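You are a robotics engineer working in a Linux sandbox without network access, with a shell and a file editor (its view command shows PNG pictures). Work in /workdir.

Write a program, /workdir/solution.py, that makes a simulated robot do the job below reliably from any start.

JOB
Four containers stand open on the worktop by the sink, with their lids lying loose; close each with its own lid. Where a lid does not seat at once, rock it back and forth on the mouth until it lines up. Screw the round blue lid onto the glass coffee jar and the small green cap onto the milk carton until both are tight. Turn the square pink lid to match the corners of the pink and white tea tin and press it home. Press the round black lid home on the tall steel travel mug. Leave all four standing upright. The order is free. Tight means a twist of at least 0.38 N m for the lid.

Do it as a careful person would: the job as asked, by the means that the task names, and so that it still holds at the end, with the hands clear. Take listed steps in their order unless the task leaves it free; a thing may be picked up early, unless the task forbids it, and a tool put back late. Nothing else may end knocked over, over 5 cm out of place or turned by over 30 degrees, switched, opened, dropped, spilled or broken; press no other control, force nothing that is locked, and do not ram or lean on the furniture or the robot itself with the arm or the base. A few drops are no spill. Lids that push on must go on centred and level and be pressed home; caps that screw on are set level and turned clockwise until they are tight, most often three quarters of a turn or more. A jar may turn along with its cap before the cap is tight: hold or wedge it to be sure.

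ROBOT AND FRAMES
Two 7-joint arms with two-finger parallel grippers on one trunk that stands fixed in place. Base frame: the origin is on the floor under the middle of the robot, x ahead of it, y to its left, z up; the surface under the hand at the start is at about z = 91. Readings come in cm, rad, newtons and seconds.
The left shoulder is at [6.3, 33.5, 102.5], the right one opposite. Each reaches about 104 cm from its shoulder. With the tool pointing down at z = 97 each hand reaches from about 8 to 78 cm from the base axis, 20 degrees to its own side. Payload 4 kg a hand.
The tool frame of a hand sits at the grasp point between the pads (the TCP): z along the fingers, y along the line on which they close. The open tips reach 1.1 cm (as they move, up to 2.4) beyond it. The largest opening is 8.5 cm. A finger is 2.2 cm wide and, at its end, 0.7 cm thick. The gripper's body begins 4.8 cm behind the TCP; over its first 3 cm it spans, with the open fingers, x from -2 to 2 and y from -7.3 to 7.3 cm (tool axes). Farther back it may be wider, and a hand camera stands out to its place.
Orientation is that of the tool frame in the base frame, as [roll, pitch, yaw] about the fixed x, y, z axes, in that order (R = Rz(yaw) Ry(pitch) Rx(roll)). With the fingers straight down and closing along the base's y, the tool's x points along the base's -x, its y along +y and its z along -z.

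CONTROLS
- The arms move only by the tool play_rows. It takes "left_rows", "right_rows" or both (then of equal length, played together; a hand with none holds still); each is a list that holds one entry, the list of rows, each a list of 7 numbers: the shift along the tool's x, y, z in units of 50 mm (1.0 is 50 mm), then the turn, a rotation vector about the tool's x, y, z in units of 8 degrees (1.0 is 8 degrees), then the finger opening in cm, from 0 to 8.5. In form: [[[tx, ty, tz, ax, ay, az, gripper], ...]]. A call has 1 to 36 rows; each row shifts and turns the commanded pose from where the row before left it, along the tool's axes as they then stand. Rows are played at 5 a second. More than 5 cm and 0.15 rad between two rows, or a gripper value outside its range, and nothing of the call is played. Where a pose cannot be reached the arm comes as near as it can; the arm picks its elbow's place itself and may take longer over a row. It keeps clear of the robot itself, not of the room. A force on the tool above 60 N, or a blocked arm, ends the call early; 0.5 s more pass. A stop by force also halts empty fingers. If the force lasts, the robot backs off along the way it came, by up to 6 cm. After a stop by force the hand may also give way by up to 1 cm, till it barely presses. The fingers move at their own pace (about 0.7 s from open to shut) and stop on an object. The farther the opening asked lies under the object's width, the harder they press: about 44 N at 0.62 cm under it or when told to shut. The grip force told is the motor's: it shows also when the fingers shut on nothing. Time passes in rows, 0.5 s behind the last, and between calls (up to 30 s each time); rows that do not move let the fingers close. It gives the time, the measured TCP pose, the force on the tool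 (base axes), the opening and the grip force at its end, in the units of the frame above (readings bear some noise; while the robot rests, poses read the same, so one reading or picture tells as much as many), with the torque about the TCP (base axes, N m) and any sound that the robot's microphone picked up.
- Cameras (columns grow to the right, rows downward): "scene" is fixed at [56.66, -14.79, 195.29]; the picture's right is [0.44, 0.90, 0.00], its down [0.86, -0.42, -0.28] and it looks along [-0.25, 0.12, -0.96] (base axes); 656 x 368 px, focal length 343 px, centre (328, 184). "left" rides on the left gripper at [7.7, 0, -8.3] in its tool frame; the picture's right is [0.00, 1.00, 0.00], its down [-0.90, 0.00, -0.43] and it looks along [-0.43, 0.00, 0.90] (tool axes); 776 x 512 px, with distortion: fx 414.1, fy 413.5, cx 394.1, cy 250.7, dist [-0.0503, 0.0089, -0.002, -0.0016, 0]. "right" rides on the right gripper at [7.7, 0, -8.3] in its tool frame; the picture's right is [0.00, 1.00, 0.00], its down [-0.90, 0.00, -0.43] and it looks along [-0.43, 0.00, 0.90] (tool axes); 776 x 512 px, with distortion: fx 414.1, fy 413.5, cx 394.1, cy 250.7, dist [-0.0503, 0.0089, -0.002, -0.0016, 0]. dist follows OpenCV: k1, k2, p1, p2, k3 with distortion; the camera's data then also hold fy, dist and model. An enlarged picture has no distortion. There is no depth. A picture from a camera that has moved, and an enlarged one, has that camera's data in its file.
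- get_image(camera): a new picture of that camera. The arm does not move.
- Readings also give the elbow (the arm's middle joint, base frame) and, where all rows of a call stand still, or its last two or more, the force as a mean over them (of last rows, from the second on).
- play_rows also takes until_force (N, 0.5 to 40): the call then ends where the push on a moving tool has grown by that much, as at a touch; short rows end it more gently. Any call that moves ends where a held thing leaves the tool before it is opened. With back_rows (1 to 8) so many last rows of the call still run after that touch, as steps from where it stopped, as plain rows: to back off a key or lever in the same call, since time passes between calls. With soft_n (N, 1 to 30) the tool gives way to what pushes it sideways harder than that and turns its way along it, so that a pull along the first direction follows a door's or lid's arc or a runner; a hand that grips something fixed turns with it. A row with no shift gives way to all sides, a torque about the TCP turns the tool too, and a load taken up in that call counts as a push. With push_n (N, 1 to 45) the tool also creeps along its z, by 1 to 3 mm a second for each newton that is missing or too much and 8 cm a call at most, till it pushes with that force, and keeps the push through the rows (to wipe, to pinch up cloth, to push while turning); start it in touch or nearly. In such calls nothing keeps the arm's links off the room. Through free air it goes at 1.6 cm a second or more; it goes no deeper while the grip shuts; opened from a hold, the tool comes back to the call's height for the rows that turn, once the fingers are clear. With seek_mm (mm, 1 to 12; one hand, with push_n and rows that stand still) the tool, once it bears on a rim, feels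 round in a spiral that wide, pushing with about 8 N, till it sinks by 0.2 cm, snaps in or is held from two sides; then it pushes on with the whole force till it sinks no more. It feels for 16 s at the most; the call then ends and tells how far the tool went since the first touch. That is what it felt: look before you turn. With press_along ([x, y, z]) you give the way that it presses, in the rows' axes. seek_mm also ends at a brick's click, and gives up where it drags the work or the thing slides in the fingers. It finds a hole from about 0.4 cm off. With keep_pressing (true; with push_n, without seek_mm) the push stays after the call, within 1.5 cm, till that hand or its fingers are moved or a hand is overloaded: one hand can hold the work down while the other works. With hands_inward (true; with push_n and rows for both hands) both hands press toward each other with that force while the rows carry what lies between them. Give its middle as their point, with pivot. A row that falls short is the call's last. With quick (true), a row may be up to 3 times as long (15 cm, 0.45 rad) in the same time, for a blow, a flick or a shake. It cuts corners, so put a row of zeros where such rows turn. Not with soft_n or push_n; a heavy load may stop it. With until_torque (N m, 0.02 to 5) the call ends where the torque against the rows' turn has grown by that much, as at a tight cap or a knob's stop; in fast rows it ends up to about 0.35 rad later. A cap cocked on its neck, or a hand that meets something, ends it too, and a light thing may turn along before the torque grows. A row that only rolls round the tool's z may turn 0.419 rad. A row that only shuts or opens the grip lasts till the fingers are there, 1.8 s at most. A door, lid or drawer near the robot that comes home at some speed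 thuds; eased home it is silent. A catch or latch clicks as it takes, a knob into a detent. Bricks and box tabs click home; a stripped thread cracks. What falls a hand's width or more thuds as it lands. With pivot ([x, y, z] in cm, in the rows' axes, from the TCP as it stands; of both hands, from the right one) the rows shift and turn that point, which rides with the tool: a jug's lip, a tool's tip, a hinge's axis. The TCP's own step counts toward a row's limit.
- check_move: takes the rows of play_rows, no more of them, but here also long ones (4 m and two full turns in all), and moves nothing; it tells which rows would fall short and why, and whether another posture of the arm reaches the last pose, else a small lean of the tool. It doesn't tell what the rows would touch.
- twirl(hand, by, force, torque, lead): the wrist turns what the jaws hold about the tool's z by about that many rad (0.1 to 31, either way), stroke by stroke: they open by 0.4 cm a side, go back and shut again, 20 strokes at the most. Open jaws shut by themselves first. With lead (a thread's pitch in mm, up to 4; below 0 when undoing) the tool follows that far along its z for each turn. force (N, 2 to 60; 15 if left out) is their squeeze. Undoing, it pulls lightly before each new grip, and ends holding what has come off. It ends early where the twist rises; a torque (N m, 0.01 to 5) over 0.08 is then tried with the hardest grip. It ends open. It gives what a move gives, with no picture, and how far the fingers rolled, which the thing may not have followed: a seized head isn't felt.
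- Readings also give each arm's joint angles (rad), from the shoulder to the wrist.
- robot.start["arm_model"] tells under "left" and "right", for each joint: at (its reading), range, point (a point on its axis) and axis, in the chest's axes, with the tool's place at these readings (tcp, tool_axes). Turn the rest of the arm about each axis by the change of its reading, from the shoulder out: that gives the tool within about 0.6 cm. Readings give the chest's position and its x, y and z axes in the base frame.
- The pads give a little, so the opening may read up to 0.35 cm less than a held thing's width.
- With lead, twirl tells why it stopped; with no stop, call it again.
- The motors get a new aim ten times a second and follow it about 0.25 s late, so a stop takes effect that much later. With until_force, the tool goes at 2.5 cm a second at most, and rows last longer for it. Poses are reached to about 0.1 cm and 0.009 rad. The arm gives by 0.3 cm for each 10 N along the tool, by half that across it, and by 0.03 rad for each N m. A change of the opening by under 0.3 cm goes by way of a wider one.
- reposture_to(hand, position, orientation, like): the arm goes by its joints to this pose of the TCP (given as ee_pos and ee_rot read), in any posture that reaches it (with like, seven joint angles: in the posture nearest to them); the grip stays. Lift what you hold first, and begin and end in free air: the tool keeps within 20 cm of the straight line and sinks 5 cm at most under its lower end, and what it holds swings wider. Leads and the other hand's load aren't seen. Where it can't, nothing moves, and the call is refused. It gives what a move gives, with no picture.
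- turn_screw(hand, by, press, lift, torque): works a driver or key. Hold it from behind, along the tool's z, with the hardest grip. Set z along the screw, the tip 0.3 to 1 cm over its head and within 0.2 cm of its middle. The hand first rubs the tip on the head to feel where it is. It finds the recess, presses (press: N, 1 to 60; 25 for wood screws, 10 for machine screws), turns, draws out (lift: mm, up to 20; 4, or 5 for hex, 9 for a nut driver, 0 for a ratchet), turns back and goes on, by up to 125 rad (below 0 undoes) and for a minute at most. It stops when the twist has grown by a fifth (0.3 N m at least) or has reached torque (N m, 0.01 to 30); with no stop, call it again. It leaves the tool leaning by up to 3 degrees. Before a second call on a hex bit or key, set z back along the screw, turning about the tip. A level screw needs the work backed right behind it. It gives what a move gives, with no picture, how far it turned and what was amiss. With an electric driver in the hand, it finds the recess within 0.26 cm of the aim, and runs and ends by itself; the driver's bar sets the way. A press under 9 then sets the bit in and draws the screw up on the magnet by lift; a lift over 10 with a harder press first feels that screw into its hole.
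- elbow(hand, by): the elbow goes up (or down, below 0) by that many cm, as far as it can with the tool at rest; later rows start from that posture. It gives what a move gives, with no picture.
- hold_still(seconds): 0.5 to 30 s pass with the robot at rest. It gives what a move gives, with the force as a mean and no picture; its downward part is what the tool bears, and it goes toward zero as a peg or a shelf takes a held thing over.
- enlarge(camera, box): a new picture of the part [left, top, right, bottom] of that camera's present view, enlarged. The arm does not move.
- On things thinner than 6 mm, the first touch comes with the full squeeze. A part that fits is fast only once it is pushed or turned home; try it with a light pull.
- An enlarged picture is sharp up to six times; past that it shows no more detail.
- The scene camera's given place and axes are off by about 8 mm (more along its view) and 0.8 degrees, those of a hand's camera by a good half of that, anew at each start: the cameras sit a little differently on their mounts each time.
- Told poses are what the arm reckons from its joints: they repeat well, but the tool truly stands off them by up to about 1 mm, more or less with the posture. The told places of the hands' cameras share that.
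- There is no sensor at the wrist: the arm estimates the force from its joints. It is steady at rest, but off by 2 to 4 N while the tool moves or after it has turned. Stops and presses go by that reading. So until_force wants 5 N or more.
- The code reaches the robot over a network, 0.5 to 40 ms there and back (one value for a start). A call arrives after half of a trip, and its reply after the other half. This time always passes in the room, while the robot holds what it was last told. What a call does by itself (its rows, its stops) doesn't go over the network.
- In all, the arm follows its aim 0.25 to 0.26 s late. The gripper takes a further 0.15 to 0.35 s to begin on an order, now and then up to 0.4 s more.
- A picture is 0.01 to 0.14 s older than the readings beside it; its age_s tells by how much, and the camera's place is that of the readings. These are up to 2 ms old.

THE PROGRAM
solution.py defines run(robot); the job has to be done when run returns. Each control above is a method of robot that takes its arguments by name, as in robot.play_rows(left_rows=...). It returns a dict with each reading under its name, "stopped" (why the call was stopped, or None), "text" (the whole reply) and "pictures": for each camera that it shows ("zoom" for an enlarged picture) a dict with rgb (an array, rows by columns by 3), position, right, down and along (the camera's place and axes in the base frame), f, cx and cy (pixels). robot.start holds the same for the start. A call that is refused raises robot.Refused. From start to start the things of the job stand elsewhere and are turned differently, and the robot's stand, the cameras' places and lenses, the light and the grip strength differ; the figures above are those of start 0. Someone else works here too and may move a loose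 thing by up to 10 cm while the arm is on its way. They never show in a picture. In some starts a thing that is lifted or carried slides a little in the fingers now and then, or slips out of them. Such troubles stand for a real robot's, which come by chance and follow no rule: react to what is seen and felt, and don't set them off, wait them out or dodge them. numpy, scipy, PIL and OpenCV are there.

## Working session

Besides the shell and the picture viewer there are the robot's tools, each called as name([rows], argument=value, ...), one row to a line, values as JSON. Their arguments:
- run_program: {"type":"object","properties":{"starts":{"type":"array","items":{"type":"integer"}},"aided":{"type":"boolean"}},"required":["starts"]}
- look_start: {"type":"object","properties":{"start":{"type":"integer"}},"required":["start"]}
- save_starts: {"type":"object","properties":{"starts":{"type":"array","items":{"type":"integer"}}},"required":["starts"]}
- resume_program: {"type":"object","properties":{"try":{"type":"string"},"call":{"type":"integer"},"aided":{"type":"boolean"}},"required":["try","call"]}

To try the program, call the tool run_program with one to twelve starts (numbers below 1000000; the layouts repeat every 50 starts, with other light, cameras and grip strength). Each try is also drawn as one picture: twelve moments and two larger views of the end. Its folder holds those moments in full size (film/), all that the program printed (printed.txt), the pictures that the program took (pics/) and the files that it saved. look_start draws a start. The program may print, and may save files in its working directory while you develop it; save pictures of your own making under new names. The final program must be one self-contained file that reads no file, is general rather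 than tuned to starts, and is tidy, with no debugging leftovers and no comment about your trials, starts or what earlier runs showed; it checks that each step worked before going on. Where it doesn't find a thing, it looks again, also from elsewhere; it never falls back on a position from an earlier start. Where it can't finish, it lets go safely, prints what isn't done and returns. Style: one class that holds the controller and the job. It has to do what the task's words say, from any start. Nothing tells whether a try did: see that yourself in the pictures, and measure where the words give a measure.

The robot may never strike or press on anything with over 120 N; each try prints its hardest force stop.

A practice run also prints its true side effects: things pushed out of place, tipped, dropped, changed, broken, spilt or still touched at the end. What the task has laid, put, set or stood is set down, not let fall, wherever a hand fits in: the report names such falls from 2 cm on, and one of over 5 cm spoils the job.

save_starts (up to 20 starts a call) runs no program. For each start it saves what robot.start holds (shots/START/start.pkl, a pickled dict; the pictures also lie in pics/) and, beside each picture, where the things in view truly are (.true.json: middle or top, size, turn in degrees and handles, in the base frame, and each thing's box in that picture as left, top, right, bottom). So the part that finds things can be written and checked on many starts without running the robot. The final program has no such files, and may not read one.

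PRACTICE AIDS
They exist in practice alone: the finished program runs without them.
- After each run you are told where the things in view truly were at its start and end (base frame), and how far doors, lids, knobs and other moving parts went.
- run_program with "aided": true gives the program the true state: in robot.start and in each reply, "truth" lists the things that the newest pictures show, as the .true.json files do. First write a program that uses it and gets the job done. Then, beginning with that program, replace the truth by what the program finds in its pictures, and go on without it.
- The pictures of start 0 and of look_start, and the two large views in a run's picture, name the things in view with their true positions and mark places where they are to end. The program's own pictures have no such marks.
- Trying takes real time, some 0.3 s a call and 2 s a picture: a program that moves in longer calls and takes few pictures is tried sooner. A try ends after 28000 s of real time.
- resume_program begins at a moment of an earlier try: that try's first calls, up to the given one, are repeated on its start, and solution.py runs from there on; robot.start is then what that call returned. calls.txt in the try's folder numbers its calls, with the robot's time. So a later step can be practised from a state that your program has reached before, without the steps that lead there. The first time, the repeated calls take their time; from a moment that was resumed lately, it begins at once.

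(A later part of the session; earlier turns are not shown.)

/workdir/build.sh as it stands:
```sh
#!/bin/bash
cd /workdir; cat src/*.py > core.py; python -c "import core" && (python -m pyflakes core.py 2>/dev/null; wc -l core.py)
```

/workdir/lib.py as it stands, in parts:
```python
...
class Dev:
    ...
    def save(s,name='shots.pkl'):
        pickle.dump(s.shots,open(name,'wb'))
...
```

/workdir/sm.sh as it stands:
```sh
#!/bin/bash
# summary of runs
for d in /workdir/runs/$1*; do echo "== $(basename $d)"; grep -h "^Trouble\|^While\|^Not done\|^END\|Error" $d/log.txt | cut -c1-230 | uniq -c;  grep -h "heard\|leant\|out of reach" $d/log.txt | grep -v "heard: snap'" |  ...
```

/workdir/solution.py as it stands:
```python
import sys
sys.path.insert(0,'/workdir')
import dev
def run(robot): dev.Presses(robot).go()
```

run_program(starts=[251,252,207,259,260,213,268,270,272,280,284,285], aided=true)

```text
start 251: the program ran to its end; ended at 255 s after 142 calls; force stops 0; side effects: none; picture: runs/040_start251/film.png
truly, at the start (base frame, cm): coffee jar middle [58.2, -14.0, 99.1], turned -150.0 degrees; tea tin middle [66.6, -29.8, 96.6], turned -22.0 degrees; long life milk carton middle [55.0, -1.7, 101.1], turned -78.0 degrees; travel mug middle [75.1, 22.8, 98.6], turned -33.0 degrees; lid middle [38.0, -9.0, 92.3], turned 90.0 degrees; lid middle [38.0, 21.0, 92.5], turned 90.0 degrees; lid middle [40.0, -23.0, 91.9], turned 90.0 degrees; lid middle [38.0, 5.0, 91.5], turned 90.0 degrees
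truly, at the end (base frame, cm): coffee jar middle [58.2, -14.0, 99.1], turned -150.0 degrees; tea tin middle [66.7, -29.8, 96.6], turned -22.0 degrees; long life milk carton middle [55.0, -1.7, 101.1], turned -78.0 degrees; travel mug middle [75.1, 22.8, 98.6], turned -33.0 degrees
truly, parts that move: washing-up liquid pump slides from 0 (shut) to 13 (open) mm: -0 at the start, -0 to -0 on the way, -0 at the end; tap spout turns from 0 (shut) to 60 (open) degrees: 0 at the start, 0 to 0 on the way, 0 at the end; top left service counter drawer slides from 0 (shut) to 475 (open) mm: 0 at the start, 0 to 0 on the way, 0 at the end; second left service counter drawer slides from 0 (shut) to 475 (open) mm: 0 at the start, 0 to 0 on the way, 0 at the end; tap lever turns from 0 (shut) to 40 (open) degrees: -0 at the start, -0 to -0 on the way, -0 at the end

start 252: the program ran to its end; ended at 252 s after 145 calls; force stops 0; side effects: none; picture: runs/040_start252/film.png
truly, at the start (base frame, cm): coffee jar middle [52.2, -19.3, 99.1], turned 179.0 degrees; tea tin middle [70.6, -18.1, 96.6], turned 104.0 degrees; long life milk carton middle [60.0, 3.4, 101.1], turned 80.0 degrees; travel mug middle [51.3, 22.2, 98.6], turned 58.0 degrees; lid middle [38.0, 16.0, 92.5], turned 90.0 degrees; lid middle [38.0, -14.0, 92.3], turned 90.0 degrees; lid middle [40.0, -28.0, 91.9], turned 90.0 degrees; lid middle [38.0, 0.0, 91.5], turned 90.0 degrees
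truly, at the end (base frame, cm): coffee jar middle [52.2, -19.3, 99.1], turned 179.0 degrees; tea tin middle [70.7, -18.1, 96.6], turned 104.0 degrees; long life milk carton middle [60.0, 3.4, 101.1], turned 80.0 degrees; travel mug middle [51.3, 22.2, 98.6], turned 58.0 degrees; lid middle [51.3, 22.2, 107.0], turned 135.0 degrees
truly, parts that move: washing-up liquid pump slides from 0 (shut) to 13 (open) mm: -0 at the start, -0 to -0 on the way, -0 at the end

start 207: the program ran to its end; ended at 241 s after 137 calls; force stops 0; side effects: none; picture: runs/040_start207/film.png
truly, at the start (base frame, cm): coffee jar middle [45.5, -7.7, 99.1], turned 162.0 degrees; tea tin middle [48.0, -24.1, 96.6], turned 162.0 degrees; long life milk carton middle [48.1, 8.1, 101.1], turned 106.0 degrees; travel mug middle [60.8, 8.9, 98.6], turned -156.0 degrees; lid middle [30.0, -18.0, 91.9], turned 90.0 degrees; lid middle [28.0, -4.0, 92.3], turned 90.0 degrees; lid middle [28.0, 10.0, 91.5], turned 90.0 degrees; washing-up liquid pump middle [66.7, -18.3, 109.4], slid to -0.0 (shut 0.0, open 1.3); lid middle [28.0, 26.0, 92.5], turned 90.0 degrees; lid middle [72.0, 1.7, 112.0], turned 90.0 degrees; washing-up liquid middle [67.8, -18.3, 98.6], turned 90.0 degrees; water bottle middle [72.0, 1.7, 101.6], turned 90.0 degrees
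truly, at the end (base frame, cm): coffee jar middle [45.5, -7.7, 99.1], turned 162.0 degrees; tea tin middle [48.1, -24.1, 96.6], turned 162.0 degrees; long life milk carton middle [48.1, 8.1, 101.1], turned 106.0 degrees; travel mug middle [60.8, 8.9, 98.6], turned -156.0 degrees; tap spout middle [65.0, -56.0, 118.2], turned to 0.0 degrees (shut 0.0, open 60.0); lid middle [48.1, -24.1, 101.7], turned -19.0 degrees
truly, parts that move: washing-up liquid pump slides from 0 (shut) to 13 (open) mm: -0 at the start, -0 to -0 on the way, -0 at the end; tap spout turns from 0 (shut) to 60 (open) degrees: 0 at the start, 0 to 0 on the way, 0 at the end

start 259: the program ran to its end; ended at 247 s after 134 calls; force stops 0; side effects: none; picture: runs/040_start259/film.png
truly, at the start (base frame, cm): coffee jar middle [49.1, -9.2, 99.1], turned -141.0 degrees; tea tin middle [53.0, -34.7, 96.6], turned 111.0 degrees; long life milk carton middle [49.4, 5.0, 101.1], turned -126.0 degrees; travel mug middle [46.5, 21.1, 98.6], turned 138.0 degrees; lid middle [28.0, -14.0, 92.3], turned 90.0 degrees; lid middle [30.0, -28.0, 91.9], turned 90.0 degrees; lid middle [28.0, 16.0, 92.5], turned 90.0 degrees; washing-up liquid pump middle [61.7, -25.0, 109.4], slid to -0.0 (shut 0.0, open 1.3); lid middle [28.0, 0.0, 91.5], turned 90.0 degrees; lid middle [67.0, -5.0, 112.0], turned 90.0 degrees; washing-up liquid middle [62.8, -25.0, 98.6], turned 90.0 degrees; water bottle middle [67.0, -5.0, 101.6], turned 90.0 degrees
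truly, at the end (base frame, cm): coffee jar middle [49.1, -9.2, 99.1], turned -141.0 degrees; tea tin middle [53.0, -34.7, 96.6], turned 111.0 degrees; long life milk carton middle [49.4, 5.0, 101.1], turned -126.0 degrees; travel mug middle [46.5, 21.1, 98.6], turned 138.0 degrees; lid middle [53.0, -34.7, 101.7], turned -69.0 degrees; lid middle [46.5, 21.1, 107.0], turned -145.0 degrees; tap spout middle [65.0, -66.1, 118.2], turned to 0.0 degrees (shut 0.0, open 60.0); washing-up liquid pump middle [61.7, -25.0, 109.4], slid to -0.0 (shut 0.0, open 1.3)
truly, parts that move: washing-up liquid pump slides from 0 (shut) to 13 (open) mm: -0 at the start, -0 to -0 on the way, -0 at the end; tap spout turns from 0 (shut) to 60 (open) degrees: 0 at the start, 0 to 0 on the way, 0 at the end; top left service counter drawer slides from 0 (shut) to 475 (open) mm: 0 at the start, 0 to 0 on the way, 0 at the end; second left service counter drawer slides from 0 (shut) to 475 (open) mm: 0 at the start, 0 to 0 on the way, 0 at the end; tap lever turns from 0 (shut) to 40 (open) degrees: -0 at the start, -0 to -0 on the way, -0 at the end

start 260: the program ran to its end; ended at 257 s after 142 calls; force stops 0; side effects: none; picture: runs/040_start260/film.png
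truly, at the start (base frame, cm): coffee jar middle [72.1, -0.3, 99.1], turned -155.0 degrees; tea tin middle [66.2, -34.6, 96.6], turned -63.0 degrees; long life milk carton middle [66.5, -16.3, 101.1], turned -5.0 degrees; travel mug middle [53.8, 1.0, 98.6], turned 80.0 degrees; lid middle [40.0, -28.0, 91.9], turned 90.0 degrees; lid middle [38.0, -14.0, 92.3], turned 90.0 degrees; lid middle [38.0, 0.0, 91.5], turned 90.0 degrees
truly, at the end (base frame, cm): coffee jar middle [72.1, -0.3, 99.1], turned -155.0 degrees; tea tin middle [66.2, -34.6, 96.6], turned -63.0 degrees; long life milk carton middle [66.5, -16.3, 101.1], turned -5.0 degrees; travel mug middle [53.8, 1.0, 98.6], turned 80.0 degrees
truly, parts that move: washing-up liquid pump slides from 0 (shut) to 13 (open) mm: -0 at the start, -0 to -0 on the way, -0 at the end; top left service counter drawer slides from 0 (shut) to 475 (open) mm: 0 at the start, 0 to 0 on the way, 0 at the end; second left service counter drawer slides from 0 (shut) to 475 (open) mm: 0 at the start, 0 to 0 on the way, 0 at the end

start 213: the program ran to its end; ended at 240 s after 135 calls; force stops 0; side effects: none; picture: runs/040_start213/film.png
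truly, at the start (base frame, cm): coffee jar middle [45.2, 0.9, 99.1], turned -95.0 degrees; tea tin middle [58.5, -26.4, 96.6], turned -19.0 degrees; long life milk carton middle [62.7, -1.8, 101.1], turned -72.0 degrees; travel mug middle [50.9, 26.5, 98.6], turned 119.0 degrees; lid middle [38.0, -9.0, 92.3], turned 90.0 degrees; lid middle [38.0, 21.0, 92.5], turned 90.0 degrees; lid middle [40.0, -23.0, 91.9], turned 90.0 degrees; lid middle [38.0, 5.0, 91.5], turned 90.0 degrees
truly, at the end (base frame, cm): coffee jar middle [45.2, 0.9, 99.1], turned -95.0 degrees; tea tin middle [58.5, -26.4, 96.6], turned -19.0 degrees; long life milk carton middle [62.7, -1.8, 101.1], turned -72.0 degrees; travel mug middle [50.9, 26.5, 98.6], turned 118.0 degrees; lid middle [50.9, 26.5, 107.0], turned 105.0 degrees; lid middle [58.6, -26.4, 101.8], turned -20.0 degrees
truly, parts that move: washing-up liquid pump slides from 0 (shut) to 13 (open) mm: -0 at the start, -0 to -0 on the way, -0 at the end; tap spout turns from 0 (shut) to 60 (open) degrees: 0 at the start, 0 to 0 on the way, 0 at the end; top left service counter drawer slides from 0 (shut) to 475 (open) mm: 0 at the start, 0 to 0 on the way, 0 at the end; second left service counter drawer slides from 0 (shut) to 475 (open) mm: 0 at the start, 0 to 0 on the way, 0 at the end

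start 268: the program ran to its end; ended at 255 s after 141 calls; force stops 0; side effects: none; picture: runs/040_start268/film.png
truly, at the start (base frame, cm): coffee jar middle [58.3, 6.8, 99.1], turned -46.0 degrees; tea tin middle [53.6, -26.0, 96.6], turned 7.0 degrees; long life milk carton middle [62.1, -11.3, 101.1], turned 100.0 degrees; travel mug middle [67.0, 20.3, 98.6], turned 111.0 degrees; lid middle [33.0, 21.0, 92.5], turned 90.0 degrees; lid middle [33.0, 5.0, 91.5], turned 90.0 degrees; lid middle [33.0, -9.0, 92.3], turned 90.0 degrees; lid middle [35.0, -23.0, 91.9], turned 90.0 degrees; washing-up liquid pump middle [71.7, -26.1, 109.4], slid to -0.0 (shut 0.0, open 1.3); lid middle [77.0, -6.1, 112.0], turned 90.0 degrees
truly, at the end (base frame, cm): coffee jar middle [58.3, 6.8, 99.1], turned -46.0 degrees; tea tin middle [53.6, -26.0, 96.6], turned 7.0 degrees; long life milk carton middle [62.1, -11.3, 101.1], turned 100.0 degrees; travel mug middle [67.0, 20.3, 98.6], turned 111.0 degrees; lid middle [53.6, -26.0, 101.7], turned -82.0 degrees
truly, parts that move: washing-up liquid pump slides from 0 (shut) to 13 (open) mm: -0 at the start, -0 to -0 on the way, -0 at the end; top left service counter drawer slides from 0 (shut) to 475 (open) mm: 0 at the start, 0 to 0 on the way, 0 at the end; second left service counter drawer slides from 0 (shut) to 475 (open) mm: 0 at the start, 0 to 0 on the way, 0 at the end

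start 270: the program ran to its end; ended at 255 s after 142 calls; force stops 0; side effects: none; picture: runs/040_start270/film.png
truly, at the start (base frame, cm): coffee jar middle [69.4, -1.5, 99.1], turned -14.0 degrees; tea tin middle [52.7, -25.9, 96.6], turned 12.0 degrees; long life milk carton middle [73.0, 12.1, 101.1], turned -172.0 degrees; travel mug middle [54.1, 4.8, 98.6], turned -82.0 degrees; lid middle [38.0, 21.0, 92.5], turned 90.0 degrees; lid middle [40.0, -23.0, 91.9], turned 90.0 degrees; lid middle [38.0, -9.0, 92.3], turned 90.0 degrees; lid middle [38.0, 5.0, 91.5], turned 90.0 degrees
truly, at the end (base frame, cm): coffee jar middle [69.4, -1.5, 99.1], turned -14.0 degrees; tea tin middle [52.7, -25.9, 96.6], turned 13.0 degrees; long life milk carton middle [73.0, 12.1, 101.1], turned -172.0 degrees; travel mug middle [54.1, 4.7, 98.6], turned -82.0 degrees; lid middle [52.7, -25.9, 101.8], turned -166.0 degrees
truly, parts that move: tap spout turns from 0 (shut) to 60 (open) degrees: 0 at the start, 0 to 0 on the way, 0 at the end; washing-up liquid pump slides from 0 (shut) to 13 (open) mm: -0 at the start, -0 to -0 on the way, -0 at the end

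start 272: the program ran to its end; ended at 264 s after 146 calls; force stops 0; side effects: none; picture: runs/040_start272/film.png
truly, at the start (base frame, cm): coffee jar middle [50.5, -2.4, 99.1], turned 102.0 degrees; tea tin middle [50.7, -26.6, 96.6], turned -68.0 degrees; long life milk carton middle [43.3, 25.7, 101.1], turned -62.0 degrees; travel mug middle [62.9, 18.3, 98.6], turned -37.0 degrees; lid middle [28.0, -9.0, 92.3], turned 90.0 degrees; lid middle [28.0, 21.0, 92.5], turned 90.0 degrees; lid middle [30.0, -23.0, 91.9], turned 90.0 degrees; lid middle [28.0, 5.0, 91.5], turned 90.0 degrees; washing-up liquid pump middle [66.7, -24.7, 109.4], slid to -0.0 (shut 0.0, open 1.3); lid middle [72.0, -4.7, 112.0], turned 90.0 degrees; washing-up liquid middle [67.8, -24.7, 98.6], turned 90.0 degrees; water bottle middle [72.0, -4.7, 101.6], turned 90.0 degrees
truly, at the end (base frame, cm): coffee jar middle [50.5, -2.4, 99.1], turned 102.0 degrees; tea tin middle [50.8, -26.9, 96.6], turned -69.0 degrees; long life milk carton middle [43.3, 25.7, 101.1], turned -62.0 degrees; travel mug middle [62.9, 18.3, 98.6], turned -37.0 degrees; tap spout middle [65.0, -61.1, 118.2], turned to 0.0 degrees (shut 0.0, open 60.0); lid middle [50.8, -26.9, 101.7], turned -68.0 degrees
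truly, parts that move: washing-up liquid pump slides from 0 (shut) to 13 (open) mm: -0 at the start, -0 to -0 on the way, -0 at the end; tap spout turns from 0 (shut) to 60 (open) degrees: 0 at the start, 0 to 0 on the way, 0 at the end; top left service counter drawer slides from 0 (shut) to 475 (open) mm: 0 at the start, 0 to 0 on the way, 0 at the end; second left service counter drawer slides from 0 (shut) to 475 (open) mm: 0 at the start, 0 to 0 on the way, 0 at the end

start 280: the program ran to its end; ended at 252 s after 147 calls; force stops 0; side effects: none; picture: runs/040_start280/film.png
truly, at the start (base frame, cm): coffee jar middle [53.1, 17.7, 99.1], turned -43.0 degrees; tea tin middle [40.7, -18.4, 96.6], turned -138.0 degrees; long life milk carton middle [35.1, 11.7, 101.1], turned 74.0 degrees; travel mug middle [44.3, 29.9, 98.6], turned 108.0 degrees; washing-up liquid pump middle [62.9, -15.0, 109.4], slid to -0.0 (shut 0.0, open 1.3); lid middle [28.0, 26.0, 92.5], turned 90.0 degrees; lid middle [28.0, -4.0, 92.3], turned 90.0 degrees; lid middle [30.0, -18.0, 91.9], turned 90.0 degrees; lid middle [68.2, 5.0, 112.0], turned 90.0 degrees; lid middle [28.0, 10.0, 91.5], turned 90.0 degrees; washing-up liquid middle [64.0, -15.0, 98.6], turned 90.0 degrees; water bottle middle [68.2, 5.0, 101.6], turned 90.0 degrees; sponge middle [68.2, -6.0, 92.6]
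truly, at the end (base frame, cm): coffee jar middle [53.1, 17.7, 99.1], turned -43.0 degrees; tea tin middle [40.9, -18.3, 96.6], turned -138.0 degrees; long life milk carton middle [35.1, 11.7, 101.1], turned 74.0 degrees; travel mug middle [44.3, 29.9, 98.6], turned 108.0 degrees; lid middle [44.3, 29.9, 107.0], turned -125.0 degrees; tap spout middle [65.0, -56.0, 118.2], turned to 0.0 degrees (shut 0.0, open 60.0); lid middle [40.9, -18.3, 101.7], turned 132.0 degrees
truly, parts that move: washing-up liquid pump slides from 0 (shut) to 13 (open) mm: -0 at the start, -0 to -0 on the way, -0 at the end; tap spout turns from 0 (shut) to 60 (open) degrees: 0 at the start, 0 to 0 on the way, 0 at the end; top left service counter drawer slides from 0 (shut) to 475 (open) mm: 0 at the start, 0 to 0 on the way, 0 at the end; second left service counter drawer slides from 0 (shut) to 475 (open) mm: 0 at the start, 0 to 0 on the way, 0 at the end

start 284: the program ran to its end; ended at 268 s after 151 calls; force stops 0; side effects: none; picture: runs/040_start284/film.png
truly, at the start (base frame, cm): coffee jar middle [63.5, 3.9, 99.1], turned -30.0 degrees; tea tin middle [53.5, -25.8, 96.6], turned -14.0 degrees; long life milk carton middle [39.5, -2.0, 101.1], turned -83.0 degrees; travel mug middle [58.5, 21.8, 98.6], turned 153.0 degrees; lid middle [33.0, -14.0, 92.3], turned 90.0 degrees; lid middle [33.0, 16.0, 92.5], turned 90.0 degrees; lid middle [35.0, -28.0, 91.9], turned 90.0 degrees; lid middle [33.0, 0.0, 91.5], turned 90.0 degrees; washing-up liquid pump middle [71.7, -29.0, 109.4], slid to -0.0 (shut 0.0, open 1.3); lid middle [77.0, -9.0, 112.0], turned 90.0 degrees
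truly, at the end (base frame, cm): coffee jar middle [63.5, 3.9, 99.1], turned -30.0 degrees; tea tin middle [53.7, -25.7, 96.6], turned -15.0 degrees; long life milk carton middle [39.5, -2.0, 101.1], turned -83.0 degrees; travel mug middle [58.5, 21.8, 98.6], turned 152.0 degrees; lid middle [53.7, -25.7, 101.7], turned -15.0 degrees; lid middle [58.5, 21.8, 107.0], turned -160.0 degrees
truly, parts that move: washing-up liquid pump slides from 0 (shut) to 13 (open) mm: -0 at the start, -0 to -0 on the way, -0 at the end; top left service counter drawer slides from 0 (shut) to 475 (open) mm: 0 at the start, 0 to 0 on the way, 0 at the end; second left service counter drawer slides from 0 (shut) to 475 (open) mm: 0 at the start, 0 to 0 on the way, 0 at the end

start 285: the program ran to its end; ended at 241 s after 134 calls; force stops 0; side effects: none; picture: runs/040_start285/film.png
truly, at the start (base frame, cm): coffee jar middle [54.5, -14.0, 99.1], turned 10.0 degrees; tea tin middle [41.5, -29.1, 96.6], turned 23.0 degrees; long life milk carton middle [61.2, 4.4, 101.1], turned -133.0 degrees; travel mug middle [59.3, 18.1, 98.6], turned 118.0 degrees; lid middle [30.0, -23.0, 91.9], turned 90.0 degrees; lid middle [28.0, 5.0, 91.5], turned 90.0 degrees; lid middle [28.0, 21.0, 92.5], turned 90.0 degrees; lid middle [28.0, -9.0, 92.3], turned 90.0 degrees; washing-up liquid pump middle [66.7, -25.5, 109.4], slid to -0.0 (shut 0.0, open 1.3); lid middle [72.0, -5.5, 112.0], turned 90.0 degrees
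truly, at the end (base frame, cm): coffee jar middle [54.5, -14.0, 99.1], turned 10.0 degrees; tea tin middle [41.5, -29.1, 96.6], turned 23.0 degrees; long life milk carton middle [61.2, 4.4, 101.1], turned -133.0 degrees; travel mug middle [59.3, 18.1, 98.6], turned 118.0 degrees; lid middle [41.5, -29.1, 101.7], turned -67.0 degrees; tap spout middle [65.0, -61.1, 118.2], turned to 0.0 degrees (shut 0.0, open 60.0)
truly, parts that move: washing-up liquid pump slides from 0 (shut) to 13 (open) mm: -0 at the start, -0 to -0 on the way, -0 at the end; tap spout turns from 0 (shut) to 60 (open) degrees: 0 at the start, 0 to 0 on the way, 0 at the end; top left service counter drawer slides from 0 (shut) to 475 (open) mm: 0 at the start, 0 to 0 on the way, 0 at the end; second left service counter drawer slides from 0 (shut) to 475 (open) mm: 0 at the start, 0 to 0 on the way, 0 at the end
```

```bash
cd /workdir && ./sm.sh 040 4; for d in runs/040*; do echo $(basename $d) $(grep -h "pressed home" $d/log.txt | tr '\n' ' ') rocks $(grep -c "rock/move" $d/log.txt); done
```

```text
== 040_start207
      1 Not done: the coffee jar is not closed with the blue lid.
      1 Not done: the milk carton is not closed with the green cap.
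      1 END closed {'black', 'pink'} real 447 robot 240.6 {'pink': 100.8, 'black': 105.5, 'blue': 91.0, 'green': 91.0}
== 040_start213
      1 Not done: the coffee jar is not closed with the blue lid.
      1 Not done: the milk carton is not closed with the green cap.
      1 END closed {'pink', 'black'} real 423 robot 240.4 {'pink': 100.9, 'black': 105.5, 'blue': 91.0, 'green': 91.0}
== 040_start251
      1 Not done: the coffee jar is not closed with the blue lid.
      1 Not done: the milk carton is not closed with the green cap.
      1 END closed {'pink', 'black'} real 397 robot 254.6 {'pink': 100.8, 'black': 105.5, 'blue': 91.0, 'green': 91.0}
== 040_start252
      1 Not done: the coffee jar is not closed with the blue lid.
      1 Not done: the milk carton is not closed with the green cap.
      1 END closed {'black', 'pink'} real 412 robot 251.7 {'pink': 100.8, 'black': 105.5, 'blue': 91.0, 'green': 91.0}
== 040_start259
      1 Not done: the coffee jar is not closed with the blue lid.
      1 Not done: the milk carton is not closed with the green cap.
      1 END closed {'black', 'pink'} real 421 robot 246.8 {'pink': 100.8, 'black': 105.5, 'blue': 91.0, 'green': 91.0}
== 040_start260
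      1 Not done: the coffee jar is not closed with the blue lid.
      1 Not done: the milk carton is not closed with the green cap.
      1 END closed {'pink', 'black'} real 415 robot 256.6 {'pink': 100.8, 'black': 105.5, 'blue': 91.0, 'green': 91.0}
== 040_start268
      1 Not done: the coffee jar is not closed with the blue lid.
      1 Not done: the milk carton is not closed with the green cap.
      1 END closed {'pink', 'black'} real 443 robot 255.0 {'pink': 100.8, 'black': 105.5, 'blue': 91.0, 'green': 91.0}
== 040_start270
      1 Not done: the coffee jar is not closed with the blue lid.
      1 Not done: the milk carton is not closed with the green cap.
      1 END closed {'black', 'pink'} real 401 robot 254.7 {'pink': 100.9, 'black': 105.5, 'blue': 91.0, 'green': 91.0}
== 040_start272
      1 Not done: the coffee jar is not closed with the blue lid.
      1 Not done: the milk carton is not closed with the green cap.
      1 END closed {'pink', 'black'} real 441 robot 263.6 {'pink': 100.8, 'black': 105.5, 'blue': 91.0, 'green': 91.0}
== 040_start280
      1 Not done: the coffee jar is not closed with the blue lid.
      1 Not done: the milk carton is not closed with the green cap.
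      1 END closed {'pink', 'black'} real 410 robot 251.8 {'pink': 100.8, 'black': 105.5, 'blue': 91.0, 'green': 91.0}
== 040_start284
      1 Not done: the coffee jar is not closed with the blue lid.
      1 Not done: the milk carton is not closed with the green cap.
      1 END closed {'black', 'pink'} real 436 robot 267.6 {'pink': 100.8, 'black': 105.5, 'blue': 91.0, 'green': 91.0}
== 040_start285
      1 Not done: the coffee jar is not closed with the blue lid.
      1 Not done: the milk carton is not closed with the green cap.
      1 END closed {'pink', 'black'} real 437 robot 240.7 {'pink': 100.8, 'black': 105.5, 'blue': 91.0, 'green': 91.0}
040_start207 The pink lid is pressed home, with a snap. The black lid is pressed home, with a snap. rocks 0
040_start213 The pink lid is pressed home, with a snap. The black lid is pressed home, with a snap. rocks 0
040_start251 The pink lid is pressed home, with a snap. The black lid is pressed home, with a snap. rocks 0
040_start252 The pink lid is pressed home, with a snap. The black lid is pressed home, with a snap. rocks 0
040_start259 The pink lid is pressed home, with a snap. The black lid is pressed home, with a snap. rocks 0
040_start260 The pink lid is pressed home, with a snap. The black lid is pressed home, with a snap. rocks 0
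040_start268 The pink lid is pressed home, with a snap. The black lid is pressed home, with a snap. rocks 0
040_start270 The pink lid is pressed home, with a snap. The black lid is pressed home, with a snap. rocks 0
040_start272 The pink lid is pressed home, with a snap. The black lid is pressed home, with a snap. rocks 7
040_start280 The pink lid is pressed home, with a snap. The black lid is pressed home, with a snap. rocks 0
040_start284 The pink lid is pressed home, with a snap. The black lid is pressed home, with a snap. rocks 7
040_start285 The pink lid is pressed home, with a snap. The black lid is pressed home, with a snap. rocks 0
```

```bash
cd /workdir && ./build.sh && cp core.py solution.py && cp core.py tmp/v041.py && awk 'length>120' solution.py | wc -l
```

```text
1683 core.py
0
```

run_program(starts=[36,37,38,39,40,41,42,43,44,45,46,47])

```text
start 36: the program ran to its end; ended at 828 s after 467 calls; force stops 0; side effects: none; picture: runs/041_start36/film.png
truly, at the start (base frame, cm): coffee jar middle [69.8, -6.1, 99.1], turned -46.0 degrees; tea tin middle [67.7, -19.9, 96.6], turned 111.0 degrees; long life milk carton middle [58.7, 8.6, 101.1], turned 168.0 degrees; travel mug middle [59.5, 25.7, 98.6], turned 33.0 degrees; lid middle [38.0, 10.0, 91.5], turned 90.0 degrees; lid middle [38.0, 26.0, 92.5], turned 90.0 degrees; lid middle [40.0, -18.0, 91.9], turned 90.0 degrees; lid middle [38.0, -4.0, 92.3], turned 90.0 degrees
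truly, at the end (base frame, cm): coffee jar middle [69.8, -6.3, 99.1], turned -58.0 degrees; tea tin middle [67.7, -19.9, 96.6], turned 111.0 degrees; long life milk carton middle [58.7, 8.5, 101.1], turned 167.0 degrees; travel mug middle [59.5, 25.7, 98.6], turned 33.0 degrees; lid middle [59.5, 25.7, 107.0], turned 149.0 degrees
truly, parts that move: tap spout turns from 0 (shut) to 60 (open) degrees: 0 at the start, 0 to 0 on the way, 0 at the end; washing-up liquid pump slides from 0 (shut) to 13 (open) mm: -0 at the start, -0 to -0 on the way, -0 at the end; top left service counter drawer slides from 0 (shut) to 475 (open) mm: 0 at the start, 0 to 0 on the way, 0 at the end; second left service counter drawer slides from 0 (shut) to 475 (open) mm: 0 at the start, 0 to 0 on the way, 0 at the end
The pink lid is pressed home, with a snap.
The black lid is pressed home, with a snap.
The blue lid is tight: it bore 0.84 N m after strokes of 294 degrees.
The green cap is tight: it bore 0.26 N m after strokes of 375 degrees.

start 37: the program ran to its end; ended at 689 s after 376 calls; force stops 0; side effects: none; picture: runs/041_start37/film.png
truly, at the start (base frame, cm): coffee jar middle [67.1, -6.2, 99.1], turned -69.0 degrees; tea tin middle [60.1, -22.9, 96.6], turned 64.0 degrees; long life milk carton middle [43.3, 5.1, 101.1], turned -111.0 degrees; travel mug middle [64.6, 18.0, 98.6], turned 101.0 degrees; lid middle [33.0, -14.0, 92.3], turned 90.0 degrees; lid middle [33.0, 16.0, 92.5], turned 90.0 degrees; lid middle [35.0, -28.0, 91.9], turned 90.0 degrees; lid middle [33.0, 0.0, 91.5], turned 90.0 degrees; washing-up liquid pump middle [71.7, -21.1, 109.4], slid to -0.0 (shut 0.0, open 1.3); lid middle [77.0, -1.1, 112.0],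 turned 90.0 degrees
truly, at the end (base frame, cm): coffee jar middle [67.2, -6.2, 99.1], turned -80.0 degrees; tea tin middle [60.2, -22.9, 96.6], turned 64.0 degrees; long life milk carton middle [43.2, 5.1, 101.1], turned -114.0 degrees; travel mug middle [64.6, 18.0, 98.6], turned 101.0 degrees
truly, parts that move: washing-up liquid pump slides from 0 (shut) to 13 (open) mm: -0 at the start, -0 to -0 on the way, -0 at the end; tap spout turns from 0 (shut) to 60 (open) degrees: 0 at the start, 0 to 0 on the way, 0 at the end; top left service counter drawer slides from 0 (shut) to 475 (open) mm: 0 at the start, 0 to 0 on the way, 0 at the end; second left service counter drawer slides from 0 (shut) to 475 (open) mm: 0 at the start, 0 to 0 on the way, 0 at the end
The pink lid is pressed home, with a snap.
The black lid is pressed home, with a snap.
The blue lid is tight: it bore 0.82 N m after strokes of 288 degrees.
The green cap is tight: it bore 0.98 N m after strokes of 298 degrees.

start 38: the program ran to its end; ended at 799 s after 469 calls; force stops 0; side effects: none; picture: runs/041_start38/film.png
truly, at the start (base frame, cm): coffee jar middle [48.8, -9.6, 99.1], turned 43.0 degrees; tea tin middle [45.7, -24.5, 96.6], turned -91.0 degrees; long life milk carton middle [71.5, 12.4, 101.1], turned 49.0 degrees; travel mug middle [46.6, 21.2, 98.6], turned -166.0 degrees; lid middle [33.0, -4.0, 92.3], turned 90.0 degrees; lid middle [35.0, -18.0, 91.9], turned 90.0 degrees; lid middle [33.0, 26.0, 92.5], turned 90.0 degrees; lid middle [33.0, 10.0, 91.5], turned 90.0 degrees; washing-up liquid pump middle [71.7, -19.4, 109.4], slid to -0.0 (shut 0.0, open 1.3); lid middle [77.0, 0.6, 112.0], turned 90.0 degrees
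truly, at the end (base frame, cm): coffee jar middle [48.6, -9.7, 99.1], turned 39.0 degrees; tea tin middle [45.7, -24.5, 96.6], turned -91.0 degrees; long life milk carton middle [71.5, 12.3, 101.1], turned 49.0 degrees; travel mug middle [46.6, 21.2, 98.6], turned -166.0 degrees; lid middle [45.7, -24.5, 101.7], turned 179.0 degrees; lid middle [46.6, 21.2, 107.0], turned 135.0 degrees; tap spout middle [70.0, -56.0, 118.2], turned to 0.0 degrees (shut 0.0, open 60.0)
truly, parts that move: washing-up liquid pump slides from 0 (shut) to 13 (open) mm: -0 at the start, -0 to -0 on the way, -0 at the end; tap spout turns from 0 (shut) to 60 (open) degrees: 0 at the start, 0 to 0 on the way, 0 at the end; top left service counter drawer slides from 0 (shut) to 475 (open) mm: 0 at the start, 0 to 0 on the way, 0 at the end; second left service counter drawer slides from 0 (shut) to 475 (open) mm: 0 at the start, 0 to 0 on the way, 0 at the end
The pink lid is pressed home, with a snap.
The black lid is pressed home, with a snap.
The blue lid is tight: it bore 1.35 N m after strokes of 281 degrees.
The green cap is tight: it bore 0.97 N m after strokes of 262 degrees.

start 39: the program ran to its end; ended at 821 s after 468 calls; force stops 0; side effects: none; picture: runs/041_start39/film.png
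truly, at the start (base frame, cm): coffee jar middle [71.1, -8.0, 99.1], turned -179.0 degrees; tea tin middle [56.9, -3.9, 96.6], turned -48.0 degrees; long life milk carton middle [54.4, 7.9, 101.1], turned -135.0 degrees; travel mug middle [49.6, 32.5, 98.6], turned -143.0 degrees; lid middle [38.0, -4.0, 92.3], turned 90.0 degrees; lid middle [40.0, -18.0, 91.9], turned 90.0 degrees; lid middle [38.0, 26.0, 92.5], turned 90.0 degrees; lid middle [38.0, 10.0, 91.5], turned 90.0 degrees; washing-up liquid pump middle [76.7, -17.8, 109.4], slid to -0.0 (shut 0.0, open 1.3)
truly, at the end (base frame, cm): coffee jar middle [71.2, -8.2, 99.1], turned 170.0 degrees; tea tin middle [57.0, -3.8, 96.6], turned -48.0 degrees; long life milk carton middle [54.4, 7.6, 101.1], turned -138.0 degrees; travel mug middle [49.6, 32.5, 98.6], turned -143.0 degrees; lid middle [49.6, 32.5, 107.0], turned 75.0 degrees
truly, parts that move: washing-up liquid pump slides from 0 (shut) to 13 (open) mm: -0 at the start, -0 to -0 on the way, -0 at the end; tap spout turns from 0 (shut) to 60 (open) degrees: 0 at the start, 0 to 0 on the way, 0 at the end; top left service counter drawer slides from 0 (shut) to 475 (open) mm: 0 at the start, 0 to 0 on the way, 0 at the end; second left service counter drawer slides from 0 (shut) to 475 (open) mm: 0 at the start, 0 to 0 on the way, 0 at the end
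The pink lid is pressed home, with a snap.
The black lid is pressed home, with a snap.
The blue lid is tight: it bore 1.02 N m after strokes of 287 degrees.
The green cap is tight: it bore 0.90 N m after strokes of 359 degrees.

start 40: the program ran to its end; ended at 674 s after 373 calls; force stops 0; side effects: none; picture: runs/041_start40/film.png
truly, at the start (base frame, cm): coffee jar middle [62.7, -6.6, 99.1], turned -143.0 degrees; tea tin middle [51.9, -22.4, 96.6], turned 177.0 degrees; long life milk carton middle [50.1, 0.6, 101.1], turned 81.0 degrees; travel mug middle [45.8, 21.6, 98.6], turned 109.0 degrees; lid middle [33.0, -9.0, 92.3], turned 90.0 degrees; lid middle [35.0, -23.0, 91.9], turned 90.0 degrees; lid middle [33.0, 21.0, 92.5], turned 90.0 degrees; lid middle [33.0, 5.0, 91.5], turned 90.0 degrees; washing-up liquid pump middle [71.7, -25.2, 109.4], slid to -0.0 (shut 0.0, open 1.3)
truly, at the end (base frame, cm): coffee jar middle [62.5, -6.6, 99.1], turned -148.0 degrees; tea tin middle [52.1, -22.4, 96.6], turned 177.0 degrees; long life milk carton middle [50.1, 0.6, 101.1], turned 81.0 degrees; travel mug middle [45.8, 21.6, 98.6], turned 109.0 degrees; lid middle [45.8, 21.6, 107.0], turned 156.0 degrees; lid middle [52.1, -22.4, 101.7], turned -3.0 degrees; tap spout middle [70.0, -61.0, 118.2], turned to 0.0 degrees (shut 0.0, open 60.0)
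truly, parts that move: washing-up liquid pump slides from 0 (shut) to 13 (open) mm: -0 at the start, -0 to -0 on the way, -0 at the end; tap spout turns from 0 (shut) to 60 (open) degrees: 0 at the start, 0 to 0 on the way, 0 at the end
The pink lid is pressed home, with a snap.
The black lid is pressed home, with a snap.
The blue lid is tight: it bore 0.60 N m after strokes of 288 degrees.
The green cap is tight: it bore 0.39 N m after strokes of 359 degrees.

start 41: the program ran to its end; ended at 703 s after 385 calls; force stops 0; side effects: none; picture: runs/041_start41/film.png
truly, at the start (base frame, cm): coffee jar middle [62.2, -7.9, 99.1], turned -54.0 degrees; tea tin middle [43.1, -5.9, 96.6], turned 84.0 degrees; long life milk carton middle [44.9, 12.5, 101.1], turned -179.0 degrees; travel mug middle [56.2, 7.4, 98.6], turned -91.0 degrees; lid middle [33.0, -9.0, 92.3], turned 90.0 degrees; lid middle [33.0, 21.0, 92.5], turned 90.0 degrees; lid middle [35.0, -23.0, 91.9], turned 90.0 degrees; lid middle [33.0, 5.0, 91.5], turned 90.0 degrees; lid middle [77.0, -4.2, 112.0], turned 90.0 degrees
truly, at the end (base frame, cm): coffee jar middle [62.2, -8.0, 99.1], turned -59.0 degrees; tea tin middle [43.2, -5.8, 96.6], turned 85.0 degrees; long life milk carton middle [44.9, 12.5, 101.1], turned -179.0 degrees; travel mug middle [56.2, 7.4, 98.6], turned -91.0 degrees; lid middle [44.9, 12.5, 111.1], turned -165.0 degrees; tap spout middle [70.0, -61.0, 118.2], turned to 0.0 degrees (shut 0.0, open 60.0)
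truly, parts that move: tap spout turns from 0 (shut) to 60 (open) degrees: 0 at the start, 0 to 0 on the way, 0 at the end; washing-up liquid pump slides from 0 (shut) to 13 (open) mm: -0 at the start, -0 to -0 on the way, -0 at the end; top left service counter drawer slides from 0 (shut) to 475 (open) mm: 0 at the start, 0 to 0 on the way, 0 at the end; second left service counter drawer slides from 0 (shut) to 475 (open) mm: 0 at the start, 0 to 0 on the way, 0 at the end
The pink lid is pressed home, with a snap.
The black lid is pressed home, with a snap.
The blue lid is tight: it bore 0.93 N m after strokes of 288 degrees.
The green cap is tight: it bore 0.46 N m after strokes of 360 degrees.

start 42: the program ran to its end; ended at 819 s after 477 calls; force stops 0; side effects: none; picture: runs/041_start42/film.png
truly, at the start (base frame, cm): coffee jar middle [55.4, -7.8, 99.1], turned 48.0 degrees; tea tin middle [57.8, -24.4, 96.6], turned 80.0 degrees; long life milk carton middle [57.8, 4.6, 101.1], turned 8.0 degrees; travel mug middle [53.0, 31.0, 98.6], turned 67.0 degrees; lid middle [28.0, -4.0, 92.3], turned 90.0 degrees; lid middle [30.0, -18.0, 91.9], turned 90.0 degrees; lid middle [28.0, 26.0, 92.5], turned 90.0 degrees; lid middle [28.0, 10.0, 91.5], turned 90.0 degrees; washing-up liquid pump middle [66.7, -23.9, 109.4], slid to -0.0 (shut 0.0, open 1.3); lid middle [72.0, -3.9, 112.0], turned 90.0 degrees; washing-up liquid middle [67.8, -23.9, 98.6], turned 90.0 degrees; water bottle middle [72.0, -3.9, 101.6], turned 90.0 degrees
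truly, at the end (base frame, cm): coffee jar middle [55.6, -7.8, 99.1], turned 43.0 degrees; tea tin middle [57.8, -24.5, 96.6], turned 80.0 degrees; long life milk carton middle [57.7, 3.9, 101.1], turned 8.0 degrees; travel mug middle [53.0, 31.0, 98.6], turned 67.0 degrees; lid middle [53.0, 31.0, 107.0], turned -125.0 degrees; lid middle [57.8, -24.5, 101.7], turned -10.0 degrees
truly, parts that move: washing-up liquid pump slides from 0 (shut) to 13 (open) mm: -0 at the start, -0 to -0 on the way, -0 at the end; tap spout turns from 0 (shut) to 60 (open) degrees: 0 at the start, 0 to 0 on the way, 0 at the end
The pink lid is pressed home, with a snap.
The black lid is pressed home, with a snap.
The blue lid is tight: it bore 1.35 N m after strokes of 284 degrees.
The green cap is tight: it bore 0.84 N m after strokes of 272 degrees.

start 43: the program ran to its end; ended at 762 s after 423 calls; force stops 0; side effects: none; picture: runs/041_start43/film.png
truly, at the start (base frame, cm): coffee jar middle [43.8, -19.4, 99.1], turned 38.0 degrees; tea tin middle [61.5, -7.6, 96.6], turned 51.0 degrees; long life milk carton middle [43.8, 9.2, 101.1], turned 157.0 degrees; travel mug middle [51.2, 20.8, 98.6], turned -127.0 degrees; lid middle [30.0, -18.0, 91.9], turned 90.0 degrees; lid middle [28.0, 10.0, 91.5], turned 90.0 degrees; lid middle [28.0, 26.0, 92.5], turned 90.0 degrees; lid middle [28.0, -4.0, 92.3], turned 90.0 degrees; washing-up liquid pump middle [66.7, -22.9, 109.4], slid to -0.0 (shut 0.0, open 1.3); lid middle [72.0, -2.9, 112.0], turned 90.0 degrees; washing-up liquid middle [67.8, -22.9, 98.6], turned 90.0 degrees
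truly, at the end (base frame, cm): coffee jar middle [43.9, -19.5, 99.1], turned 31.0 degrees; tea tin middle [61.6, -7.5, 96.6], turned 51.0 degrees; long life milk carton middle [43.7, 9.5, 101.1], turned 157.0 degrees; travel mug middle [51.2, 20.8, 98.6], turned -127.0 degrees; tap spout middle [65.0, -56.0, 118.2], turned to 0.0 degrees (shut 0.0, open 60.0); lid middle [43.9, -19.5, 106.3], turned 108.0 degrees; lid middle [51.2, 20.8, 107.0], turned 135.0 degrees
truly, parts that move: washing-up liquid pump slides from 0 (shut) to 13 (open) mm: -0 at the start, -0 to -0 on the way, -0 at the end; tap spout turns from 0 (shut) to 60 (open) degrees: 0 at the start, 0 to 0 on the way, 0 at the end
The pink lid is pressed home, with a snap.
The black lid is pressed home, with a snap.
The blue lid is tight: it bore 1.15 N m after strokes of 285 degrees.
The green cap is tight: it bore 0.75 N m after strokes of 360 degrees.

start 44: the program ran to its end; ended at 977 s after 525 calls; force stops 0; side effects: none; picture: runs/041_start44/film.png
truly, at the start (base frame, cm): coffee jar middle [40.9, -12.8, 99.1], turned 175.0 degrees; tea tin middle [46.4, -30.1, 96.8], turned 115.0 degrees; long life milk carton middle [59.9, 23.2, 101.1], turned 9.0 degrees; travel mug middle [54.1, 2.3, 98.6], turned 179.0 degrees; lid middle [30.0, -23.0, 91.9], turned 90.0 degrees; lid middle [28.0, -9.0, 92.3], turned 90.0 degrees; lid middle [28.0, 21.0, 92.5], turned 90.0 degrees; lid middle [28.0, 5.0, 91.5], turned 90.0 degrees; washing-up liquid pump middle [66.7, -25.4, 109.4], slid to -0.0 (shut 0.0, open 1.3); lid middle [72.0, -5.4, 112.0], turned 90.0 degrees; washing-up liquid middle [67.8, -25.4, 98.6], turned 90.0 degrees
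truly, at the end (base frame, cm): coffee jar middle [40.8, -12.5, 99.1], turned 161.0 degrees; tea tin middle [46.4, -30.1, 96.8], turned 114.0 degrees; long life milk carton middle [59.6, 22.9, 101.1], turned 8.0 degrees; travel mug middle [54.1, 2.3, 98.6], turned 179.0 degrees; lid middle [46.4, -29.9, 101.9], turned -66.0 degrees; tap spout middle [65.0, -61.0, 118.2], turned to 0.0 degrees (shut 0.0, open 60.0); lid middle [40.8, -12.5, 106.4], turned -149.0 degrees; lid middle [59.6, 22.9, 111.1], turned -69.0 degrees
truly, parts that move: washing-up liquid pump slides from 0 (shut) to 13 (open) mm: -0 at the start, -0 to -0 on the way, -0 at the end; tap spout turns from 0 (shut) to 60 (open) degrees: 0 at the start, 0 to 0 on the way, 0 at the end; tap lever turns from 0 (shut) to 40 (open) degrees: -0 at the start, -0 to -0 on the way, -0 at the end
The pink lid is pressed home, with a snap.
Trouble with the black lid: it slipped out of the fingers.
The black lid is pressed home, with a snap.
The blue lid is tight: it bore 0.70 N m after strokes of 289 degrees.
The green cap is tight: it bore 0.39 N m after strokes of 360 degrees.

start 45: the program ran to its end; ended at 699 s after 374 calls; force stops 0; side effects: none; picture: runs/041_start45/film.png
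truly, at the start (base frame, cm): coffee jar middle [47.2, -9.8, 99.1], turned 84.0 degrees; tea tin middle [47.8, -28.9, 96.6], turned 32.0 degrees; long life milk carton middle [36.9, -6.5, 101.1], turned -89.0 degrees; travel mug middle [67.1, 16.9, 98.6], turned 90.0 degrees; lid middle [30.0, -23.0, 91.9], turned 90.0 degrees; lid middle [28.0, 5.0, 91.5], turned 90.0 degrees; lid middle [28.0, -9.0, 92.3], turned 90.0 degrees; lid middle [28.0, 21.0, 92.5], turned 90.0 degrees; washing-up liquid pump middle [66.7, -23.6, 109.4], slid to -0.0 (shut 0.0, open 1.3); lid middle [72.0, -3.6, 112.0], turned 90.0 degrees; water bottle middle [72.0, -3.6, 101.6], turned 90.0 degrees; top left service counter drawer middle [42.5, 3.4, 78.7], slid to 0.0 (shut 0.0, open 47.5); washing-up liquid middle [67.8, -23.6, 98.6], turned 90.0 degrees
truly, at the end (base frame, cm): coffee jar middle [47.2, -9.7, 99.1], turned 75.0 degrees; tea tin middle [47.8, -28.9, 96.6], turned 32.0 degrees; long life milk carton middle [36.9, -6.5, 101.1], turned -89.0 degrees; travel mug middle [67.1, 16.9, 98.6], turned 90.0 degrees; lid middle [47.8, -28.9, 101.7], turned -58.0 degrees; tap spout middle [65.0, -61.1, 118.2], turned to 0.0 degrees (shut 0.0, open 60.0)
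truly, parts that move: washing-up liquid pump slides from 0 (shut) to 13 (open) mm: -0 at the start, -0 to -0 on the way, -0 at the end; top left service counter drawer slides from 0 (shut) to 475 (open) mm: 0 at the start, 0 to 0 on the way, 0 at the end; tap spout turns from 0 (shut) to 60 (open) degrees: 0 at the start, 0 to 0 on the way, 0 at the end; second left service counter drawer slides from 0 (shut) to 475 (open) mm: 0 at the start, 0 to 0 on the way, 0 at the end
The pink lid is pressed home, with a snap.
The black lid is pressed home, with a snap.
The blue lid is tight: it bore 0.73 N m after strokes of 285 degrees.
The green cap is tight: it bore 0.31 N m after strokes of 359 degrees.

start 46: the program ran to its end; ended at 774 s after 429 calls; force stops 0; side effects: none; picture: runs/041_start46/film.png
truly, at the start (base frame, cm): coffee jar middle [54.5, -19.2, 99.1], turned 40.0 degrees; tea tin middle [41.8, -13.8, 96.6], turned -17.0 degrees; long life milk carton middle [43.2, 0.0, 101.1], turned 135.0 degrees; travel mug middle [50.9, 13.9, 98.6], turned -153.0 degrees; lid middle [28.0, -14.0, 92.3], turned 90.0 degrees; lid middle [28.0, 16.0, 92.5], turned 90.0 degrees; lid middle [30.0, -28.0, 91.9], turned 90.0 degrees; lid middle [28.0, 0.0, 91.5], turned 90.0 degrees; washing-up liquid pump middle [63.7, -25.0, 109.4], slid to -0.0 (shut 0.0, open 1.3); washing-up liquid middle [64.8, -25.0, 98.6], turned 90.0 degrees; water bottle middle [69.0, -5.0, 101.6], turned 90.0 degrees
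truly, at the end (base frame, cm): coffee jar middle [54.1, -19.2, 99.1], turned 32.0 degrees; tea tin middle [41.8, -13.8, 96.6], turned -17.0 degrees; long life milk carton middle [43.3, -0.1, 101.1], turned 133.0 degrees; travel mug middle [50.9, 13.9, 98.6], turned -153.0 degrees; lid middle [54.1, -19.2, 106.3], turned 117.0 degrees; lid middle [41.8, -13.8, 101.7], turned 73.0 degrees
truly, parts that move: washing-up liquid pump slides from 0 (shut) to 13 (open) mm: -0 at the start, -0 to -0 on the way, -0 at the end; tap spout turns from 0 (shut) to 60 (open) degrees: 0 at the start, 0 to 0 on the way, 0 at the end
The pink lid is pressed home, with a snap.
The black lid is pressed home, with a snap.
The blue lid is tight: it bore 0.79 N m after strokes of 284 degrees.
The green cap is tight: it bore 0.53 N m after strokes of 354 degrees.

start 47: the program ran to its end; ended at 828 s after 478 calls; force stops 0; side effects: none; picture: runs/041_start47/film.png
truly, at the start (base frame, cm): coffee jar middle [44.3, 6.1, 99.1], turned 92.0 degrees; tea tin middle [51.6, -11.3, 96.6], turned 67.0 degrees; long life milk carton middle [58.3, 4.5, 101.1], turned -14.0 degrees; travel mug middle [52.7, 17.2, 98.6], turned 22.0 degrees; lid middle [33.0, -9.0, 92.3], turned 90.0 degrees; lid middle [33.0, 21.0, 92.5], turned 90.0 degrees; lid middle [35.0, -23.0, 91.9], turned 90.0 degrees; lid middle [33.0, 5.0, 91.5], turned 90.0 degrees; washing-up liquid pump middle [66.3, -20.0, 109.4], slid to -0.0 (shut 0.0, open 1.3); lid middle [71.6, 0.0, 112.0], turned 90.0 degrees; washing-up liquid middle [67.4, -20.0, 98.6], turned 90.0 degrees; water bottle middle [71.6, 0.0, 101.6], turned 90.0 degrees
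truly, at the end (base frame, cm): coffee jar middle [44.5, 6.1, 99.1], turned 89.0 degrees; tea tin middle [51.7, -11.4, 96.6], turned 67.0 degrees; long life milk carton middle [58.4, 4.2, 101.1], turned -12.0 degrees; travel mug middle [52.7, 17.2, 98.6], turned 22.0 degrees; lid middle [52.7, 17.2, 107.0], turned 110.0 degrees
truly, parts that move: washing-up liquid pump slides from 0 (shut) to 13 (open) mm: -0 at the start, -0 to -0 on the way, -0 at the end; tap spout turns from 0 (shut) to 60 (open) degrees: 0 at the start, 0 to 0 on the way, 0 at the end
The pink lid is pressed home, with a snap.
The black lid is pressed home, with a snap.
The blue lid is tight: it bore 1.06 N m after strokes of 277 degrees.
The green cap is tight: it bore 0.67 N m after strokes of 358 degrees.
```

```bash
cd /workdir; cmp core.py solution.py && cmp tmp/v041.py solution.py && echo "solution.py is the tried version"; ls -d runs/04[1-9]*; for k in 36 40 44 45; do echo == $k; tail -2 runs/041_start$k/calls.txt | cut -c1-200; done; ls runs/041_start36 runs/041_start36/film; ls runs/041_start36/pics | tail -14; grep -il "thud\|crack" runs/041_*/calls.txt runs/041_*/printed.txt; python - <<'E'
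from PIL import Image, ImageDraw
import glob
ims=[]
for k in range(36,48):
    f=sorted(glob.glob(f'/workdir/runs/041_start{k}/film/*.png'))[-1]
    im=Image.open(f).convert('RGB'); w,h=im.size
    im=im.crop((int(w*.25),int(h*.15),int(w*.8),int(h*.85))).resize((500,357),Image.LANCZOS)
    ImageDraw.Draw(im).text((5,5),f'start {k}',fill=(255,0,0)); ims.append(im)
M=Image.new('RGB',(1500,357*4))
for i,im in enumerate(ims): M.paste(im,(i%3*500,i//3*357))
M.save('/workdir/tmp/ends041.png')
E
```

```text
solution.py is the tried version
runs/041_start36
runs/041_start37
runs/041_start38
runs/041_start39
runs/041_start40
runs/041_start41
runs/041_start42
runs/041_start43
runs/041_start44
runs/041_start45
runs/041_start46
runs/041_start47
== 36
465 826.1 s get_image
466 828.0 s play_rows
== 40
372 672.1 s play_rows
373 674.2 s reposture_to
== 44
524 975.4 s play_rows
525 977.1 s reposture_to
== 45
373 696.6 s play_rows
374 698.9 s reposture_to
runs/041_start36:
calls.txt
film
film.png
pics
printed.txt
solution.py

runs/041_start36/film:
00_0s.png
01_38s.png
02_63s.png
03_112s.png
04_161s.png
05_202s.png
06_284s.png
07_352s.png
08_483s.png
09_664s.png
10_738s.png
11_828s.png
496_right.json
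496_right.png
501_left.json
501_left.png
504_left.json
504_left.png
507_left.json
507_left.png
512_right.json
512_right.png
515_right.json
515_right.png
518_right.json
518_right.png
```

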